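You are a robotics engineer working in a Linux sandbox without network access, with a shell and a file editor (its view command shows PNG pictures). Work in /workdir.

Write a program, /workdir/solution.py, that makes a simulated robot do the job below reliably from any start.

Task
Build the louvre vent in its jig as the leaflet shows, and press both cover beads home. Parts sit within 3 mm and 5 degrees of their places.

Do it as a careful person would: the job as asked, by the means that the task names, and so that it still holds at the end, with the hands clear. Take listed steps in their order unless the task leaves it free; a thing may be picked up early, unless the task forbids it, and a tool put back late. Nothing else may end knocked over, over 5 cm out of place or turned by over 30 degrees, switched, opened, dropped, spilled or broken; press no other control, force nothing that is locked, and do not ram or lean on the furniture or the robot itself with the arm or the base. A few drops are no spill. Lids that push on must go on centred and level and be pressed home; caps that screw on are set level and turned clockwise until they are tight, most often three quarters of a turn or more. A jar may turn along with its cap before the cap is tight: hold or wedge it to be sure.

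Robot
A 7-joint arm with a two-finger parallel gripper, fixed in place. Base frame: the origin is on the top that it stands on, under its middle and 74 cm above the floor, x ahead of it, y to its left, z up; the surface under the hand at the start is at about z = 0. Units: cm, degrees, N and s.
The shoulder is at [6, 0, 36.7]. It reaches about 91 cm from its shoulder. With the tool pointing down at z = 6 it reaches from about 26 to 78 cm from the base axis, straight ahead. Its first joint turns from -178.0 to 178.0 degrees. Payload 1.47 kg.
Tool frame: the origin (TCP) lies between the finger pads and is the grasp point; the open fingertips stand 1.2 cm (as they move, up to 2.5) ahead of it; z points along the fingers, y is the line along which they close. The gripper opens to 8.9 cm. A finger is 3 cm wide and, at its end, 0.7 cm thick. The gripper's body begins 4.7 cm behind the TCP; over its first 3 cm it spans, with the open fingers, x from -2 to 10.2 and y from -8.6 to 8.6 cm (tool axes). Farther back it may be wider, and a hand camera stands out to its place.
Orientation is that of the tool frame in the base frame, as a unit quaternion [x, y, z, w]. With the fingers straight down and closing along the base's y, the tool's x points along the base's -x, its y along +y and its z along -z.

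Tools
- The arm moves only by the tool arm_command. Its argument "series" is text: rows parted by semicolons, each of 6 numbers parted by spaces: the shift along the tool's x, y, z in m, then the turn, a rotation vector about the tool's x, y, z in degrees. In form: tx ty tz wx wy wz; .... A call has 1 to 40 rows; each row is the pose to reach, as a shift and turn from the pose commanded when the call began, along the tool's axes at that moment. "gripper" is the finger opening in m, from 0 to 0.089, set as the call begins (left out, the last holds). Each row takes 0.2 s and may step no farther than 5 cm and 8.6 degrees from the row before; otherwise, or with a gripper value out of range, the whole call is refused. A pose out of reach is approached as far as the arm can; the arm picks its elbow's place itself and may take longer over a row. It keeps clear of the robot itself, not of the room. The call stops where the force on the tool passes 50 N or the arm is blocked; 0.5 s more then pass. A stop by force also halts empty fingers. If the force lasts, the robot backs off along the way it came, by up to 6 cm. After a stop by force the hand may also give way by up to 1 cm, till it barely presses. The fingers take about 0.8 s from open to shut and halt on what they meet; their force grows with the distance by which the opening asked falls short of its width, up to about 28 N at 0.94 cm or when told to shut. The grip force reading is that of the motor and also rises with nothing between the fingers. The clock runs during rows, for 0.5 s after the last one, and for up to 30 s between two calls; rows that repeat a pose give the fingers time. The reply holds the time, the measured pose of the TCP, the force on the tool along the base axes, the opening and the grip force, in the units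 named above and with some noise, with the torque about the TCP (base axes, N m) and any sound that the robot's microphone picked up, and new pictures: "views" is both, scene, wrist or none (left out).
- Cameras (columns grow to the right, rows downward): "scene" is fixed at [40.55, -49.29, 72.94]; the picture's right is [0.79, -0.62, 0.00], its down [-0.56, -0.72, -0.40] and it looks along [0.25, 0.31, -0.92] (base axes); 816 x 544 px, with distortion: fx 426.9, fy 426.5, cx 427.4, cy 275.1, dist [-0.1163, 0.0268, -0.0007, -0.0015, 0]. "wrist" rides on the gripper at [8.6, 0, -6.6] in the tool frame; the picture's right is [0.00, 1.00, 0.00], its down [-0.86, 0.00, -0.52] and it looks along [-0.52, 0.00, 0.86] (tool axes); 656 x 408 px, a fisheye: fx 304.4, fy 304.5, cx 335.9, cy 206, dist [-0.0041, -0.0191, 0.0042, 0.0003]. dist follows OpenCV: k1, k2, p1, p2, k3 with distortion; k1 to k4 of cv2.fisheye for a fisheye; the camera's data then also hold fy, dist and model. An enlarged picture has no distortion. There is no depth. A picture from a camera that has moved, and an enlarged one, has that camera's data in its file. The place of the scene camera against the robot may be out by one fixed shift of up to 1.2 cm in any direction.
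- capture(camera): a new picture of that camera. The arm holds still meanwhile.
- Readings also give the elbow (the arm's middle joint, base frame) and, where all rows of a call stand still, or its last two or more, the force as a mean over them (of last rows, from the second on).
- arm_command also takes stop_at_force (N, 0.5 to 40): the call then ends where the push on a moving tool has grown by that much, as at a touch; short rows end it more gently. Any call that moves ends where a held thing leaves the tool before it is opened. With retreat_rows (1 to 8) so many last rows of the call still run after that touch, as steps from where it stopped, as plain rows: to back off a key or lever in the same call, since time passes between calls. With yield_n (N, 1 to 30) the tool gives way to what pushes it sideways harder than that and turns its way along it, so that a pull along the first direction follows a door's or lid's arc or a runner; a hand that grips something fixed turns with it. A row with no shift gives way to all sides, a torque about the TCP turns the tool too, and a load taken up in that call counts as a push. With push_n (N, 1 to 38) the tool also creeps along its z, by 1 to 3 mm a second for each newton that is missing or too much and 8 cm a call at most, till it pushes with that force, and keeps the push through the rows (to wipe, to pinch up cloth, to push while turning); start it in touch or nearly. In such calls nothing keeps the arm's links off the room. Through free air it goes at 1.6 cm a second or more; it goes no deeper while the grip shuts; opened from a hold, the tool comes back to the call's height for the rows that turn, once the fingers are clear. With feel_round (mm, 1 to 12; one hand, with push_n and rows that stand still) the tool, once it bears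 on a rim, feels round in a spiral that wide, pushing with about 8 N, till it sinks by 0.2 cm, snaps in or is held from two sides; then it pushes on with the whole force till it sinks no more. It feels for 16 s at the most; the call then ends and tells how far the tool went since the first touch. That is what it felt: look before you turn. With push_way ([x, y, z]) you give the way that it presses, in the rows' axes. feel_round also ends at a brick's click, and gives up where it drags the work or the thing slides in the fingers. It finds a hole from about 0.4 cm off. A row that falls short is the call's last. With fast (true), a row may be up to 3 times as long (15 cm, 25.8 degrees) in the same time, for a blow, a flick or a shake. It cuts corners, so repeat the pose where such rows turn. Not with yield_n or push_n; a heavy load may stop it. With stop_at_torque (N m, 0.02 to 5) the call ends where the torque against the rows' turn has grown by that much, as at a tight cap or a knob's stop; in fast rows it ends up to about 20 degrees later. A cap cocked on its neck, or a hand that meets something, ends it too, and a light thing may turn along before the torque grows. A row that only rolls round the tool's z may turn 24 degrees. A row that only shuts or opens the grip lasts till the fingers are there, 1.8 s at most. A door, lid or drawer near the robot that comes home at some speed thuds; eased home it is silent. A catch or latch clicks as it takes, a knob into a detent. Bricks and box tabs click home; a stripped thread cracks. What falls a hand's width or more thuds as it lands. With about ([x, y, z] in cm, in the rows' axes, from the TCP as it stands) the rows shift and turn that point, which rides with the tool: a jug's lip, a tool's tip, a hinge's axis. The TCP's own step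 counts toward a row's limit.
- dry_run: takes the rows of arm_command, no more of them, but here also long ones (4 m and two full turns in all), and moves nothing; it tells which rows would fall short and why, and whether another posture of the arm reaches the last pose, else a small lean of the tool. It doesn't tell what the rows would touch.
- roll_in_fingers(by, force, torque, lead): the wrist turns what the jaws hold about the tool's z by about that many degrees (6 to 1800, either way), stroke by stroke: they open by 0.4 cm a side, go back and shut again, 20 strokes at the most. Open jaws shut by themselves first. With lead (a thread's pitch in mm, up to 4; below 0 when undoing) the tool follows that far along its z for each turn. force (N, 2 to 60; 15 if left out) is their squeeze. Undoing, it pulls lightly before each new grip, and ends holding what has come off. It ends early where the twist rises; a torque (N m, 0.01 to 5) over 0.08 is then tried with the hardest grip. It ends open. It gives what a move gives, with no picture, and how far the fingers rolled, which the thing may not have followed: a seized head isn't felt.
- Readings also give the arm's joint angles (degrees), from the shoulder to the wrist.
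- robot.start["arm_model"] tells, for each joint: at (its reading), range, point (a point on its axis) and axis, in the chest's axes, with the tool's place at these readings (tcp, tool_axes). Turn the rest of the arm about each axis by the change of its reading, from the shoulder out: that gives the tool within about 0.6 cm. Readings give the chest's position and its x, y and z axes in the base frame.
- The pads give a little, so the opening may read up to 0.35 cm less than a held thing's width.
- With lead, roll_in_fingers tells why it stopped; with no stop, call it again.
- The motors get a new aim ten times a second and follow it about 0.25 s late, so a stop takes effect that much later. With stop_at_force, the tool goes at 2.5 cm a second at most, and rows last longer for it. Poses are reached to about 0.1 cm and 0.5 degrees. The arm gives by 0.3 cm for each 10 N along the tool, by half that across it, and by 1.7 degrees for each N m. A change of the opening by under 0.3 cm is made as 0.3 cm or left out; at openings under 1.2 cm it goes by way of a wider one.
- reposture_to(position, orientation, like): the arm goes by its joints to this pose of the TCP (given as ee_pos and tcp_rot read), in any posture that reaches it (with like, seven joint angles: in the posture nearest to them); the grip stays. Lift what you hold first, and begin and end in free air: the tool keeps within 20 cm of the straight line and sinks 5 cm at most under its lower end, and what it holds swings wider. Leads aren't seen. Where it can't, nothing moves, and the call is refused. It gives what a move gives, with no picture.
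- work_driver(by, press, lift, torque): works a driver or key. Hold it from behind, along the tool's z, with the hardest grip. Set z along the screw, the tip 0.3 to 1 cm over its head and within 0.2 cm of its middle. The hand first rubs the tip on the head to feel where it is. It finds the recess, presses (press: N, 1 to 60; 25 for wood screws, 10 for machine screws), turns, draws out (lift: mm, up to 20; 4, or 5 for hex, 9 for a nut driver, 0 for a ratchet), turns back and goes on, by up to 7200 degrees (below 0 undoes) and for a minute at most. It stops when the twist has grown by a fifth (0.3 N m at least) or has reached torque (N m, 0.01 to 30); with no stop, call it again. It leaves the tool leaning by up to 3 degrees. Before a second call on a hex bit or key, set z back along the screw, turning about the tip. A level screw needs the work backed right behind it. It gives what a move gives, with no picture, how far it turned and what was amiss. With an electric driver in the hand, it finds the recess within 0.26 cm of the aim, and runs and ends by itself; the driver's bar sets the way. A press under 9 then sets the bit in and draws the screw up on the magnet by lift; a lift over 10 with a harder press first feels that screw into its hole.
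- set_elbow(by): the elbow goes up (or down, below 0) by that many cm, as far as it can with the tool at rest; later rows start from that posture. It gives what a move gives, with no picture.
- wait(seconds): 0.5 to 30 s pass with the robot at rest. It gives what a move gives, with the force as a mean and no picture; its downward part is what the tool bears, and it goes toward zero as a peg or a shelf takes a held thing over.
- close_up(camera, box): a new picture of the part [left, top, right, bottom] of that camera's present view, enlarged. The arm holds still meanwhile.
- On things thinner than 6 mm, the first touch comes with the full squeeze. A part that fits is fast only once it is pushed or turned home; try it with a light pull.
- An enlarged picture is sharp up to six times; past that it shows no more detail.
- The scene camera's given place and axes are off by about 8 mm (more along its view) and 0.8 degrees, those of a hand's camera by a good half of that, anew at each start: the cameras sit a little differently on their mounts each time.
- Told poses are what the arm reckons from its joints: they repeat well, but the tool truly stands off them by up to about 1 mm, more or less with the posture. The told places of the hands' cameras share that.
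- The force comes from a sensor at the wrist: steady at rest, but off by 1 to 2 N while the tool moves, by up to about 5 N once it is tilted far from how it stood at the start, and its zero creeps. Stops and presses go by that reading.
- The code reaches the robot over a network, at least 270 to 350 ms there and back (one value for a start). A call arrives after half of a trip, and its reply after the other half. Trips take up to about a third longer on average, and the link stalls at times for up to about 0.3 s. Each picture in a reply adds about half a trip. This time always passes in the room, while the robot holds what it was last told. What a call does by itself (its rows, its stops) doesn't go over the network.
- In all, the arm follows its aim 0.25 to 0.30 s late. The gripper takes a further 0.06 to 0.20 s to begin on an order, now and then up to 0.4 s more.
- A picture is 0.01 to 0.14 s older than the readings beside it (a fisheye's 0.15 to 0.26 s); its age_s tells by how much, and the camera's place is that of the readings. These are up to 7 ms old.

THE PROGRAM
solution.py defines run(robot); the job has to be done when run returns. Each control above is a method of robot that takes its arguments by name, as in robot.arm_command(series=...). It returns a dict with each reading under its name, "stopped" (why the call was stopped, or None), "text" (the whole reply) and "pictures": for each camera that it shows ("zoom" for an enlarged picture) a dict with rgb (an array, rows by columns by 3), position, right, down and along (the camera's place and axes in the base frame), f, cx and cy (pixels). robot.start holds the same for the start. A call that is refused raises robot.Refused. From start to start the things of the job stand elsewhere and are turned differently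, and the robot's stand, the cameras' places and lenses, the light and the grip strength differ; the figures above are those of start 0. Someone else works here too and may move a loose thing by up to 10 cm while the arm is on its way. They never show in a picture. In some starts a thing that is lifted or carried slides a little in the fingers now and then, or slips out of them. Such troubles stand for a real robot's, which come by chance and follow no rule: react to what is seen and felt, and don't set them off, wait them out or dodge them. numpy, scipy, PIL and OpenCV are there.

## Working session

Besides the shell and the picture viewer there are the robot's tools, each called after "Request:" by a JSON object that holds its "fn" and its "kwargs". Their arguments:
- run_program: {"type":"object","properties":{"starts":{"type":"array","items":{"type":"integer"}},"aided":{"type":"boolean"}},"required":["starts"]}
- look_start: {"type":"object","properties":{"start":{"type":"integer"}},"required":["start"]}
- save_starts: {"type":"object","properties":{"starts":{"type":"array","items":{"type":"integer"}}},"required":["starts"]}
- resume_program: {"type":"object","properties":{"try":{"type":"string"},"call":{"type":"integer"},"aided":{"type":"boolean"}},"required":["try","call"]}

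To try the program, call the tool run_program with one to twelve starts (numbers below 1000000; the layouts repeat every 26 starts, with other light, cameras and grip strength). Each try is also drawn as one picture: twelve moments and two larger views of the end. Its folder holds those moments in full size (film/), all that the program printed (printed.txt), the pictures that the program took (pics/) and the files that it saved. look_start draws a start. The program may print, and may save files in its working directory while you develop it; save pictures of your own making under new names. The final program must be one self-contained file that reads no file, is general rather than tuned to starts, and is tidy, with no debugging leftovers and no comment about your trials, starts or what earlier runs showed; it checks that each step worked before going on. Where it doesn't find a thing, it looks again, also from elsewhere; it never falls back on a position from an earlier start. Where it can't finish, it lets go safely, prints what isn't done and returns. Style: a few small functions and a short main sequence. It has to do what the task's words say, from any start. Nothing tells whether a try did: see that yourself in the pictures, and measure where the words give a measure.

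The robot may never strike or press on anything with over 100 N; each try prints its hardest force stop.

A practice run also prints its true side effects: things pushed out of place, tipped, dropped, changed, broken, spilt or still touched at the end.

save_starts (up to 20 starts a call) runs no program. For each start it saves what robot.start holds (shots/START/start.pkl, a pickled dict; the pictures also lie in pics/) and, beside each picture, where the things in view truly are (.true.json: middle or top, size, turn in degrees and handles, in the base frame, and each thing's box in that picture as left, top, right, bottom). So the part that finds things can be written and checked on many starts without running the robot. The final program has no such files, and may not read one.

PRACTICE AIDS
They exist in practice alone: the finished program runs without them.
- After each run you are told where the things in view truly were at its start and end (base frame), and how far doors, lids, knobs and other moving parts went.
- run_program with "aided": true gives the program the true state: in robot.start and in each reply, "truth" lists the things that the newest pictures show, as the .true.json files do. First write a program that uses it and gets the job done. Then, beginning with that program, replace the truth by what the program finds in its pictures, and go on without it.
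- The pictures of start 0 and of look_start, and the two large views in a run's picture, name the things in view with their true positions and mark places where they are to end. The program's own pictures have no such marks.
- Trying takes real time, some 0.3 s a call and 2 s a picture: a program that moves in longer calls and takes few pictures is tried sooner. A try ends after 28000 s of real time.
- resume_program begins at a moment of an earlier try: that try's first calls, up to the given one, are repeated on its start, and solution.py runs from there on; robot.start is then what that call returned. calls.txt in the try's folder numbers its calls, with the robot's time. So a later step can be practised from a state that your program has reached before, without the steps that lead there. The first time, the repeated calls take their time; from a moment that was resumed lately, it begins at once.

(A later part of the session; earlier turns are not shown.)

```bash
cd /workdir && ls && cat build.sh && wc -l src/*.py dev/*.py && cat src/00_head.py src/10_shapes.py
```

```text
build.sh
dev
pics
runs
shots
solution.py
src
start0
#!/bin/bash
cd /workdir; cat src/*.py "$@" > solution.py; python3 -c "import ast;ast.parse(open('solution.py').read())"
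  106 src/00_head.py
  135 src/10_shapes.py
  206 src/20_arm.py
  208 src/30_vision.py
  162 src/40_scene.py
  122 src/50_plan.py
   16 dev/c1.py
   26 dev/c2.py
   15 dev/c3.py
   16 dev/c4.py
   16 dev/c5.py
   10 dev/c6.py
   17 dev/c7.py
   25 dev/c8.py
   33 dev/env.py
   34 dev/geo.py
   19 dev/kin.py
   52 dev/lib0.py
   41 dev/mock.py
   22 dev/mont.py
   10 dev/mt.py
   20 dev/p1.py
   19 dev/s1.py
   35 dev/s10.py
    6 dev/s11.py
   19 dev/s2.py
   14 dev/s3.py
    9 dev/s4.py
   37 dev/s5.py
   18 dev/s6.py
   17 dev/s7.py
   15 dev/s8.py
   44 dev/s9.py
   22 dev/t_look.py
   12 dev/t_survey.py
 1578 total
"""Builds the louvre vent in its jig: two sides, two ends, six slats, two cover beads.

Lengths are in cm, angles in degrees, poses are 4x4 matrices. The jig's frame has x to the
right (toward the slat rack), y away from the robot and z up. A part's frame lies in the
middle of its top face, with x along it and y across it.
"""
from itertools import islice, product

import cv2
import numpy as np
from scipy.optimize import least_squares
from scipy.spatial.transform import Rotation

inv = np.linalg.inv
norm = np.linalg.norm


class Trouble(Exception):
    """A step did not work out."""


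# ---------------------------------------------------------------- frames

def shift(x=0.0, y=0.0, z=0.0):
    pose = np.eye(4)
    pose[:3, 3] = x, y, z
    return pose


def turn(x=0.0, y=0.0, z=0.0):
    """The rotation by the vector (x, y, z)."""
    pose = np.eye(4)
    pose[:3, :3] = Rotation.from_rotvec([x, y, z], degrees=True).as_matrix()
    return pose


def offset(six):
    return shift(*six[:3]) @ turn(*six[3:])


def difference(a, b):
    """The shift and rotation vector that lead from pose a to pose b, in a's axes."""
    d = inv(a) @ b
    return np.r_[d[:3, 3], Rotation.from_matrix(d[:3, :3]).as_rotvec(degrees=True)]


def between(a, b, spacing):
    """Poses on the straight way from a to b, b included."""
    d = difference(a, b)
    n = int(max(1, np.ceil(norm(d[:3]) / spacing), np.ceil(norm(d[3:]) / 8)))
    return [a @ offset(d * k / n) for k in range(1, n + 1)]


def apply(pose, points):
    return np.asarray(points) @ pose[:3, :3].T + pose[:3, 3]


def heading(pose):
    return np.degrees(np.arctan2(pose[1, 0], pose[0, 0]))


# ---------------------------------------------------------------- boxes

def box(x0, x1, y0, y1, z0, z1):
    """A box as the pose of its middle and its half sizes."""
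    low, high = np.array([x0, y0, z0]), np.array([x1, y1, z1])
    return shift(*(low + high) / 2), abs(high - low) / 2


def moved(pose, boxes, grow=0.0):
    return [(pose @ middle, half + grow) for middle, half in boxes]


def skin(boxes, spacing):
    """Points all over the faces of boxes."""
    points = []
    for middle, half in boxes:
        axes = [np.linspace(-1, 1, 1 + int(np.ceil(2 * h / spacing))) for h in half]
        grid = np.stack(np.meshgrid(*axes), -1).reshape(-1, 3)
        points.append(apply(middle, grid[abs(grid).max(1) == 1] * half))
    return np.vstack(points)


def clearance(points, boxes):
    """The least distance from the points to the boxes; below 0 inside one."""
    points = points.reshape(-1, 3)
    low, high, least = points.min(0), points.max(0), 14.0
    for middle, half in boxes:
        span = abs(middle[:3, :3]) @ half
        if np.maximum(low - middle[:3, 3] - span, middle[:3, 3] - span - high).max() < least:
            out = abs((points - middle[:3, 3]) @ middle[:3, :3]) - half
            gap = norm(np.maximum(out, 0), axis=1) + np.minimum(out.max(1), 0)
            least = min(least, gap.min())
    return least


def hidden(eye, points, boxes):
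    """Which of the points lie behind or in one of the boxes, as seen from the eye."""
    behind = np.zeros(len(points), bool)
    for middle, half in boxes:
        start = (eye - middle[:3, 3]) @ middle[:3, :3]
        ray = (points - eye) @ middle[:3, :3] + 1e-9
        a, b = (-half - start) / ray, (half - start) / ray
        enter, leave = np.minimum(a, b).max(1), np.maximum(a, b).min(1)
        behind |= (enter < leave) & (enter < 1) & (enter > 0)
    return behind


# ---------------------------------------------------------------- the kit's shapes

UP = np.array([0.0, 0.0, 1.0])
LEAN = 40
SEATS = 3.1 * np.arange(2.5, -3, -1)
SOCKET, PEG, FLOOR = 11.2, 4.65, 0.7


def unit(vectors):
    return vectors / norm(vectors, axis=-1, keepdims=True)


def level(corners, z):
    return np.array([[x, y, z] for x, y in corners])


def rectangle(x, y, z):
    return level([(x, y), (-x, y), (-x, -y), (x, -y)], z)


def circle(x, y, z, radius):
    angles = np.radians(np.arange(0, 360, 22.5))
    return level(zip(x + radius * np.cos(angles), y + radius * np.sin(angles)), z)


def mark(corners, face=UP):
    """A line on a face, as edges: their two ends and the normals of the two faces there."""
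    return [(a, b, face, face) for a, b in zip(corners, corners[1:])]


def loft(*rings):
    """The edges of a body, from its counter-clockwise sections, top first."""
    walls = [unit(np.cross(low - high, np.roll(high, -1, 0) - high))
             for high, low in zip(rings, rings[1:])]
    faces, edges = [0 * rings[0] + UP, *walls, 0 * rings[0] - UP], []
    for ring, above, below in zip(rings, faces, faces[1:]):
        edges += zip(ring, np.roll(ring, -1, 0), above, below)
    for high, low, wall in zip(rings, rings[1:], walls):
        edges += zip(high, low, np.roll(wall, 1, 0), wall)
    return edges


def prism(corners, top, bottom):
    return loft(level(corners, top), level(corners, bottom))


def bevelled(x, y, height, bevel):
    return loft(rectangle(x - bevel, y - bevel, 0), rectangle(x, y, -bevel),
                rectangle(x, y, bevel - height), rectangle(x - bevel, y - bevel, -height))


def rim(x, y, z, radius):
    ring = circle(x, y, z, radius)
    return mark([*ring, ring[0]])


class Shape:
    """A thing's edges, sampled for fitting to pictures, and boxes that it fills."""

    def __init__(self, name, tint, size, edges, boxes, spacing=0.2, gaps=()):
        self.name, self.tint, self.size, self.boxes = name, tint, np.array(size), boxes
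        samples = []
        for a, b, *faces in edges:
            count = max(1, int(norm(np.subtract(b, a)) / spacing - 0.5))
            for share in (np.arange(count) + 1) / (count + 1):
                point = a + share * np.subtract(b, a)
                if clearance(point, gaps) > 0:
                    samples.append([point, unit(np.subtract(b, a)), *faces])
        self.samples = np.array(samples)


def side_shape(hand):
    """A side whose slats lean toward +x and whose grooves open toward hand * y."""
    socket = np.array([(0.495, 1.1), (0.675, 0.35), (-0.675, 0.35), (-0.495, 1.1)])
    edges = prism([(12.7, 1.1), *socket + (SOCKET, 0), *socket - (SOCKET, 0), (-12.7, 1.1),
                   (-12.7, -1.1), (12.7, -1.1)], 0, -4)
    edges += rim(PEG, 0, 0, 0.322) + rim(-PEG, 0, 0, 0.322)
    slope = np.tan(np.radians(LEAN))
    for x in SEATS:
        edges += mark(level([(x + 0.99, 1.1), (x + 0.99, 0.45), (x + 1.9, 0.45)], 0))
        for wall in (x + 1.11, x + 1.96):
            edges += mark([(wall - z * slope, 1.1, -z) for z in (0.4, 3)], (0, 1, 0))
    mouths = [box(x + 0.95, x + 2.1, 1, 1.2, -0.1, 0.1) for x in SEATS]
    cores = [(-12.7, 12.7, -1.1, 0.35), (-10.5, 10.5, 0.35, 1.1), (11.9, 12.7, 0.35, 1.1),
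             (-12.7, -11.9, 0.35, 1.1)]
    shape = Shape("side", "wood", (25.4, 2.2, 4), edges,
                  [box(a, b, hand * c, hand * d, -4, 0) for a, b, c, d in cores], gaps=mouths)
    shape.samples[..., 1] *= hand
    return shape


def end_shape():
    half = np.array([(5.98, -0.9), (5.98, -0.45), (6.7, -0.64), (6.7, 0.64), (5.98, 0.45), (5.98, 0.9)])
    return Shape("end", "wood", (13.4, 1.8, 4), prism([*half, *-half], 0, -4),
                 [box(-5.98, 5.98, -0.9, 0.9, -4, 0), box(-6.7, 6.7, -0.5, 0.5, -4, 0)], 0.12)


def bead_shape():
    edges = bevelled(12.7, 1.1, 1, 0.1)
    for x in (-PEG, PEG):
        edges += loft(circle(x, 0, -1, 0.3), circle(x, 0, -1.8, 0.3))
    return Shape("bead", "bead", (25.4, 2.2, 1), edges, [box(-12.6, 12.6, -1.03, 1.03, -0.95, -0.05)])


def jig_shape():
    wall = np.array([(8, -10.4), (15, -10.4), (15, 10.4), (8, 10.4), (8, 8.23), (12.76, 8.23),
                     (12.76, -8.23), (8, -8.23)])
    edges = prism(wall, 1.62, FLOOR) + prism(-wall, 1.62, FLOOR)
    edges += loft(rectangle(15, 10.4, FLOOR), rectangle(15, 10.4, 0.05))
    edges += loft(rectangle(10.08, 5.92, 1.15), rectangle(10.08, 5.92, FLOOR))
    boxes, seams = [box(-15, 15, -10.4, 10.4, 0, FLOOR), box(-10.08, 10.08, -5.92, 5.92, 0, 1.15)], []
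    for x, y in product((-1, 1), (-1, 1)):
        edges += rim(13.91 * x, 9.31 * y, 1.7, 0.335)
        boxes += [box(12.76 * x, 15 * x, 0, 10.4 * y, 0, 1.62), box(8 * x, 15 * x, 8.23 * y, 10.4 * y, 0, 1.62)]
        seams += [box(14.9 * x, 16 * x, 0, 11 * y, 0.6, 0.9), box(8 * x, 16 * x, 10.3 * y, 11 * y, 0.6, 0.9)]
    return Shape("jig", "grey", (30, 20.8, 0), edges, boxes, 0.3, seams)


SIDES = {hand: side_shape(hand) for hand in (-1, 1)}
PLAIN_SIDE = Shape("side", "wood", (25.4, 2.2, 4), loft(rectangle(12.7, 1.1, 0), rectangle(12.7, 1.1, -4))
                   + rim(PEG, 0, 0, 0.322) + rim(-PEG, 0, 0, 0.322), [box(-12.7, 12.7, -1.1, 1.1, -4, 0)])
END, BEAD, JIG = end_shape(), bead_shape(), jig_shape()
SLAT = Shape("slat", "slat", (13.2, 0.6, 4), bevelled(6.6, 0.3, 4, 0.13),
             [box(-6.5, 6.5, -0.22, 0.22, -3.92, -0.08)])
LEAFLET = Shape("leaflet", "other", (42, 19.3, 26.5), loft(rectangle(21, 0.15, 26.5), rectangle(21, 9.65, 0)),
                [(shift(y=9.65 * s) @ turn(x=20 * s) @ shift(y=-1.5 * s, z=14.1), np.array([21, 1.5, 14]))
                 for s in (-1, 1)], 1.0)

# What is screwed to the bench beside the jig, and the wall behind it, in the jig's frame.
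SLOTS = [shift(21.8 + 3.5 * k, 5, 4.5) @ turn(z=90) for k in range(6)]
RACK = box(19.2, 41.9, -3.2, 13.2, 0, 1.7)
RESTS = [box(-40.6, -32.4, y - 0.8, y + 0.8, 0, 1.1) for y in (-3.5, 13.5)]
WALL = box(-150, 150, 33.5, 60, 0, 150)
```

```bash
cd /workdir && cat src/20_arm.py src/50_plan.py
```

```text
# ---------------------------------------------------------------- the robot's shape

DOWN = turn(x=180)
SHOULDER = np.array([6.0, 0.0])
POLE = box(-12.5, -6.5, 14.5, 20.5, 10, 100)
STAND = [box(-13.6, 13.6, -12.8, 21.8, 7, 10), box(-8, 8, -8, 8, 0, 7),
         box(-1, 12.5, -6.5, 6.5, 10, 28), box(-2, 14, -8, 8, 28, 44), POLE,
         *[(turn(z=angle), np.array([12, 4, 2])) for angle in range(0, 180, 36)]]
BENCH = box(-150, 150, -150, 150, -20, 0)


def fingertip(opening):
    """How far the fingertips stand ahead of the TCP."""
    return np.sqrt(36 - ((opening - 1.5) / 2) ** 2) - 3.53


def finger_boxes(opening):
    tip, pad = fingertip(opening), opening / 2
    steps = [(1.5, 0, 0.7, 1.8, 0), (1.5, 0, 1.3, 3.7, 1.8), (1.6, 0, 2.3, 5.2, 3.7),
             (1.6, 0, 3.4, 6.2, 5.2), (1.2, 0, 4.9, 8.5, 6.2)]
    return [box(-x, x, s * (pad + a), s * min(pad + b, 8.6), tip - back, tip - front)
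            for x, a, b, back, front in steps for s in (-1, 1)]


def hand_boxes(opening):
    return finger_boxes(opening) + [
        box(-2.2, 2.2, -5.3, 5.3, -9, -4.7), box(-3.8, 3.8, -5.3, 5.3, -16, -9),
        box(-4.5, 4.5, -4.5, 4.5, -29, -16), box(-6.5, -2, -2, 2, -12, -6),
        box(7, 11, -2.3, 2.3, -10, -5.6), box(3, 8, -0.7, 0.7, -13.5, -9)]


# ---------------------------------------------------------------- kinematics

class Kinematics:
    """The arm's joints, for many postures at once."""

    def __init__(self, start):
        model, chest = start["arm_model"], np.array(start["chest position"])
        self.zero, self.range = np.array(model["at"]), np.array(model["range"])
        self.points, axes = np.array(model["point"]) + chest, np.array(model["axis"])
        self.axes = axes / norm(axes, axis=1, keepdims=True)
        self.tool = shift(*(model["tcp"] + chest))
        self.tool[:3, :3] = Rotation.from_matrix(np.transpose(model["tool_axes"])).as_matrix()

    def forward(self, postures):
        """The tool's poses, and a point on and the direction of each joint's axis."""
        poses = np.tile(np.eye(4), (len(postures), 1, 1))
        points, axes = [], []
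        for point, axis, angles in zip(self.points, self.axes, (postures - self.zero).T):
            points.append(poses[:, :3, :3] @ point + poses[:, :3, 3])
            axes.append(poses[:, :3, :3] @ axis)
            joint = np.tile(np.eye(4), (len(postures), 1, 1))
            joint[:, :3, :3] = Rotation.from_rotvec(np.outer(np.radians(angles), axis)).as_matrix()
            joint[:, :3, 3] = point - joint[:, :3, :3] @ point
            poses = poses @ joint
        return poses @ self.tool, np.stack(points, 1), np.stack(axes, 1)

    def solve(self, goals, postures, rounds=40):
        """Postures near the given ones that reach the goals, and how awkward each is."""
        low, high = self.range[:, 0] + 4, self.range[:, 1] - 4
        postures = np.clip(postures, low, high)
        for _ in range(rounds):
            poses, points, axes = self.forward(postures)
            twist = Rotation.from_matrix(goals[:, :3, :3] @ poses[:, :3, :3].transpose(0, 2, 1))
            error = np.hstack([goals[:, :3, 3] - poses[:, :3, 3], 20 * twist.as_rotvec()])
            rates = np.concatenate([np.cross(axes, poses[:, None, :3, 3] - points), 20 * axes], 2)
            ease = np.clip(np.minimum(postures - low, high - postures) / 15, 0.05, 1)
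            ease[:, 2] *= 0.3
            eased = rates * ease[..., None]
            step = eased @ np.linalg.solve(rates.transpose(0, 2, 1) @ eased + 0.5 * np.eye(6),
                                           error[..., None])
            step = np.degrees(step[..., 0])
            step *= np.minimum(1, 15 / (abs(step).max(1, keepdims=True) + 1e-9))
            postures = np.clip(postures + step, low, high)
        return postures, np.where(abs(error).max(1) < 0.05, self.awkwardness(postures), np.inf)

    def awkwardness(self, postures):
        """Grows near a joint's limit, a stretched elbow or a straight wrist."""
        room = np.minimum(postures - self.range[:, 0], self.range[:, 1] - postures)
        return (np.clip(1 - room / 14, 0, 1).sum(1) * 3 + abs(postures[:, 2]) / 60
                + abs(postures[:, 4]) / 120 + np.clip((55 - postures[:, 3]) / 10, 0, 4)
                + np.clip(1 - abs(postures[:, 5]) / 14, 0, 1))

    def postures(self, goals):
        """For each goal a few elbow-up postures, with their awkwardness."""
        goals, seeds = np.array(goals), []
        for goal in goals:
            wrist = goal[:2, 3] - 24 * goal[:2, 2] - SHOULDER
            bearing = np.degrees(np.arctan2(wrist[1], wrist[0]))
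            for twist in (0, -100, 100):
                roll = (bearing - heading(goal) - twist + 180) % 360 - 180
                seeds.append([bearing, 10, 0, 130, twist, 40, roll])
        postures, cost = self.solve(np.repeat(goals, 3, 0), np.array(seeds))
        return postures.reshape(-1, 3, 7), cost.reshape(-1, 3)

    def follow(self, posture, goals):
        """The postures along a way of the tool, or None where the arm cannot follow it."""
        postures = [posture]
        for goal in goals:
            found, cost = self.solve(goal[None], postures[-1][None], 15)
            if not np.isfinite(cost[0]):
                return None
            postures.append(found[0])
        return np.array(postures)


# ---------------------------------------------------------------- moving the arm

class Arm:
    """The robot's controls, in terms of poses in the base frame."""

    def __init__(self, robot):
        self.robot, self.kinematics = robot, Kinematics(robot.start)
        self.note(robot.start)
        self.aim = self.tcp
        self.load = []

    def note(self, reply):
        self.tcp = shift(*reply["ee_pos"])
        self.tcp[:3, :3] = Rotation.from_quat(reply["tcp_rot"]).as_matrix()
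        self.joints, self.opening = np.array(reply["joint angles"]), reply["gripper_width"]
        self.force, self.stopped = np.array(reply["ft_force"]), reply["stopped"]

    def rows(self, poses, **options):
        """Passes through the poses, one in each row; tells whether it got to the last."""
        for first in range(0, len(poses), 40):
            some = poses[first:first + 40]
            rows = [difference(self.aim, pose) / [100, 100, 100, 1, 1, 1] for pose in some]
            series = "; ".join(" ".join(f"{v:.6f}" for v in row) for row in rows)
            self.note(self.robot.arm_command(series=series, **options))
            self.aim = self.tcp if self.stopped else some[-1]
            if self.stopped:
                return False
        return True

    def line(self, goals, spacing=2.0, **options):
        """Goes straight from goal to goal."""
        poses = [self.aim]
        for goal in goals:
            poses += between(poses[-1], goal, spacing)
        return self.rows(poses[1:] + poses[-1:], **options)

    def grip(self, opening):
        self.rows([self.aim] * 3, gripper=min(opening, 8.9) / 100)

    def rest(self):
        self.note(self.robot.wait(seconds=0.5))

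    def limb_room(self, postures, boxes):
        """How much room the forearm and the elbow have in these postures."""
        joints = self.kinematics.forward(postures)[1]
        forearm = joints[:, 5] + np.linspace(0, 0.8, 5)[:, None, None] * (joints[:, 3] - joints[:, 5])
        return min(clearance(forearm, boxes) - 5.5, clearance(joints[:, 2], [POLE]) - 9)

    def room(self, postures, boxes):
        """How much room the arm, the hand and its load have in these postures."""
        hand = skin(hand_boxes(self.opening) + self.load, 2.5)
        points = np.array([apply(pose, hand) for pose in self.kinematics.forward(postures)[0]])
        return min(clearance(points, boxes), self.limb_room(postures, boxes))

    def ranked(self, goals, penalties):
        """The reachable goals' numbers, each with a posture, the handiest first."""
        postures, costs = self.kinematics.postures(goals)
        costs += abs(postures - self.joints).max(2) / 200 + np.array(penalties)[:, None]
        for k, seed in zip(*np.unravel_index(np.argsort(costs, None), costs.shape)):
            if np.isfinite(costs[k, seed]):
                yield k, postures[k, seed]

    def routes(self, posture):
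        """Ways to a posture through joint space: direct, or by way of a raised hand."""
        def raised(q):
            return np.array([q[0] + q[2], -15, 0, 130, 0, 65, np.clip(q[6] + q[4], -165, 165)])
        here, there = raised(self.joints), raised(posture)
        for via in ([], [(here + there) / 2], [here], [there], [here, there]):
            yield [self.joints] + via + [posture]

    def travel(self, goal, posture, boxes):
        """Swings the tool through free air to a goal, in the given posture."""
        ends = min(2.5, self.room(np.array([self.joints, posture]), boxes) - 0.3)
        ways = []
        for route in self.routes(posture):
            sweep = [np.linspace(a, b, 2 + int(abs(b - a).max() / 5)) for a, b in zip(route, route[1:])]
            ways.append((min(ends, self.room(np.vstack(sweep), boxes)), route))
            if ways[-1][0] >= ends:
                break
        room, route = max(ways, key=lambda way: way[0])
        if room < min(ends, 0.8):
            raise Trouble("there is no free way for the hand")
        stops = [q for a, b in zip(route, route[1:])
                 for q in np.linspace(a, b, 2 + int(abs(b[0] + b[2] - a[0] - a[2]) / 70))[1:]]
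        for pose, stop in zip([*self.kinematics.forward(np.array(stops))[0][:-1], goal], stops):
            self.reposture(pose, stop)
        self.rest()

    def reposture(self, goal, posture):
        quaternion = Rotation.from_matrix(goal[:3, :3]).as_quat()
        try:
            self.note(self.robot.reposture_to(position=goal[:3, 3].tolist(), like=posture.tolist(),
                                              orientation=quaternion.tolist()))
        except self.robot.Refused as refusal:
            raise Trouble(f"the arm cannot get there ({refusal})")
        self.aim = self.tcp if self.stopped else goal
        if self.stopped:
            raise Trouble(f"the arm was stopped on its way ({self.stopped})")


# ---------------------------------------------------------------- planning

# For each kind of part: how deep the fingers reach down it, the best place of the grip
# along it (toward the camera), and the places that may be used.
GRIPS = {"side": (1.9, 0, (-6, -3, 0, 3, 6)), "end": (1.9, 1, (-3.5, -1, 1, 3.5)),
         "slat": (1.2, 1, (-3.5, -1, 1, 3.5)), "bead": (0.9, PEG, (-7.5, -PEG, 0, PEG, 7.5))}
CARRY_HEIGHT = 11.5


def grasps(shape):
    """Ways to hold a part, as the tool's pose in the part's frame, with a penalty for each."""
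    depth, best, places = GRIPS[shape.name]
    for flip, along, pitch in product((0, 180), places, range(-45, 46, 15)):
        tip = shift(along, 0, (1.5 if shape is BEAD else 0.5) * abs(np.sin(np.radians(pitch))) - depth)
        grasp = turn(z=flip) @ tip @ DOWN @ turn(y=pitch) @ shift(z=-fingertip(shape.size[1]))
        yield grasp, abs(along - best) / 4 + (pitch / 25) ** 2


def path(poses, spacing=2.0):
    """The poses with others filled in between."""
    return poses[:1] + [pose for a, b in zip(poses, poses[1:]) for pose in between(a, b, spacing)]


def raised(pose, part):
    """The part's pose lifted to the carrying height."""
    return shift(z=max(0, CARRY_HEIGHT - part.corners(pose)[:, 2].min())) @ pose


def exits(part, pose, boxes):
    """Ways for a part from where it lies to the carrying height: straight up, or out sideways first."""
    low = shift(z=2.1) @ pose
    ways = [[low, raised(low, part)]]
    for distance, angle in product((3, 6, 9, 13), range(0, 360, 45)):
        out = shift(*apply(turn(z=heading(pose) + angle), [distance, 0, 0])) @ low
        ways.append([low, out, raised(out, part)])
    points = skin(part.shape.boxes, 1.0)
    for way in ways:
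        if clearance(np.array([apply(p, points) for p in path(way, 1.0)]), boxes) > 0.3:
            yield [pose] + way


class Plan:
    """How to take a part, and the way on which it gets to its place.

    `entry` lists the part's poses on the way in, the last being its place.
    """

    def __init__(self, arm, scene, part, entry, alternatives=(np.eye(4),)):
        self.arm, self.part, self.boxes = arm, part, scene.boxes(part)
        self.entry = [raised(entry[0], part)] + entry
        options = [(spin, grasp, penalty) for spin in alternatives for grasp, penalty in grasps(part.shape)]
        picks, pick_costs = arm.kinematics.postures([part.pose @ spin @ grasp for spin, grasp, _ in options])
        places, place_costs = arm.kinematics.postures([entry[-1] @ grasp for _, grasp, _ in options])
        costs = (pick_costs[:, :, None] + place_costs[:, None, :]
                 + np.array([option[2] for option in options])[:, None, None])
        ways = list(islice(exits(part, part.pose, self.boxes), 4))
        for k, pick, place in zip(*np.unravel_index(np.argsort(costs, None), costs.shape)):
            if not np.isfinite(costs[k, pick, place]):
                break
            self.spin, self.grasp, _ = options[k]
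            self.cost = costs[k, pick, place]
            self.place_posture = self.passable(self.entry[::-1], self.grasp, places[k, place], 0.35, 0.1)
            if self.place_posture is None:
                continue
            for self.gap, self.exit in product((0.7, 0.35), ways):
                approach = [part.pose, shift(z=9) @ part.pose]
                self.pick_posture = self.passable(approach, self.spin @ self.grasp, picks[k, pick], self.gap, 0.25)
                if (self.pick_posture is not None and
                        self.passable(self.exit, self.spin @ self.grasp, picks[k, pick], 0, 0.25) is not None):
                    return
        raise Trouble(f"no way to hold the {part.name} suits both where it lies and its place")

    def passable(self, way, grasp, posture, gap, margin):
        """The arm's posture at the end of a way of the part, or None if the hand cannot go that way."""
        opening, poses = self.part.shape.size[1] + 2 * gap, [pose @ grasp for pose in path(way)]
        points = skin(hand_boxes(opening), 0.8)
        if any(clearance(apply(pose, points), self.boxes) < margin for pose in poses):
            return None
        postures = self.arm.kinematics.follow(posture, poses)
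        if postures is None or self.arm.limb_room(postures, self.boxes) < 0.5:
            return None
        return postures[-1]


# ---------------------------------------------------------------- where the parts belong

class Place:
    """A part's place in the vent. It is reached from `sight`, then along its own -z by `travel`."""

    def __init__(self, pose, travel, aside, mates):
        self.pose, self.travel, self.aside, self.mates = pose, travel, aside, mates

    def entry(self):
        seat = self.pose()
        hover = seat @ shift(z=self.travel)
        return [shift(*self.aside) @ hover, hover, seat]


def spanning(sides, x, z):
    """The frame midway between the two sides at (x, z), with its y from the near to the far one."""
    near, far = (apply(side.pose, [x, 0, z]) for side in sides)
    return shift(*(near + far) / 2) @ turn(z=np.degrees(np.arctan2(near[0] - far[0], far[1] - near[1])))


def side_place(jig, side):
    hand = 1 if side.shape is SIDES[1] else -1
    return Place(lambda: jig @ shift(0, -7.1 * hand, FLOOR + 4), 1.5, 4.5 * hand * jig[:3, 1], [])


def end_place(jig, sides, x):
    return Place(lambda: spanning(sides, x, 0) @ turn(z=90), 4.4, -5 * np.sign(x) * jig[:3, 0], sides)


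def slat_place(sides, x):
    return Place(lambda: spanning(sides, x, -1.83) @ turn(y=LEAN) @ shift(z=2) @ turn(z=90), 5.1, UP, sides)


def bead_place(jig, side):
    hand = 1 if side.shape is SIDES[1] else -1
    return Place(lambda: side.pose @ shift(z=1), 1.05, 4.5 * hand * jig[:3, 1], [side])
```

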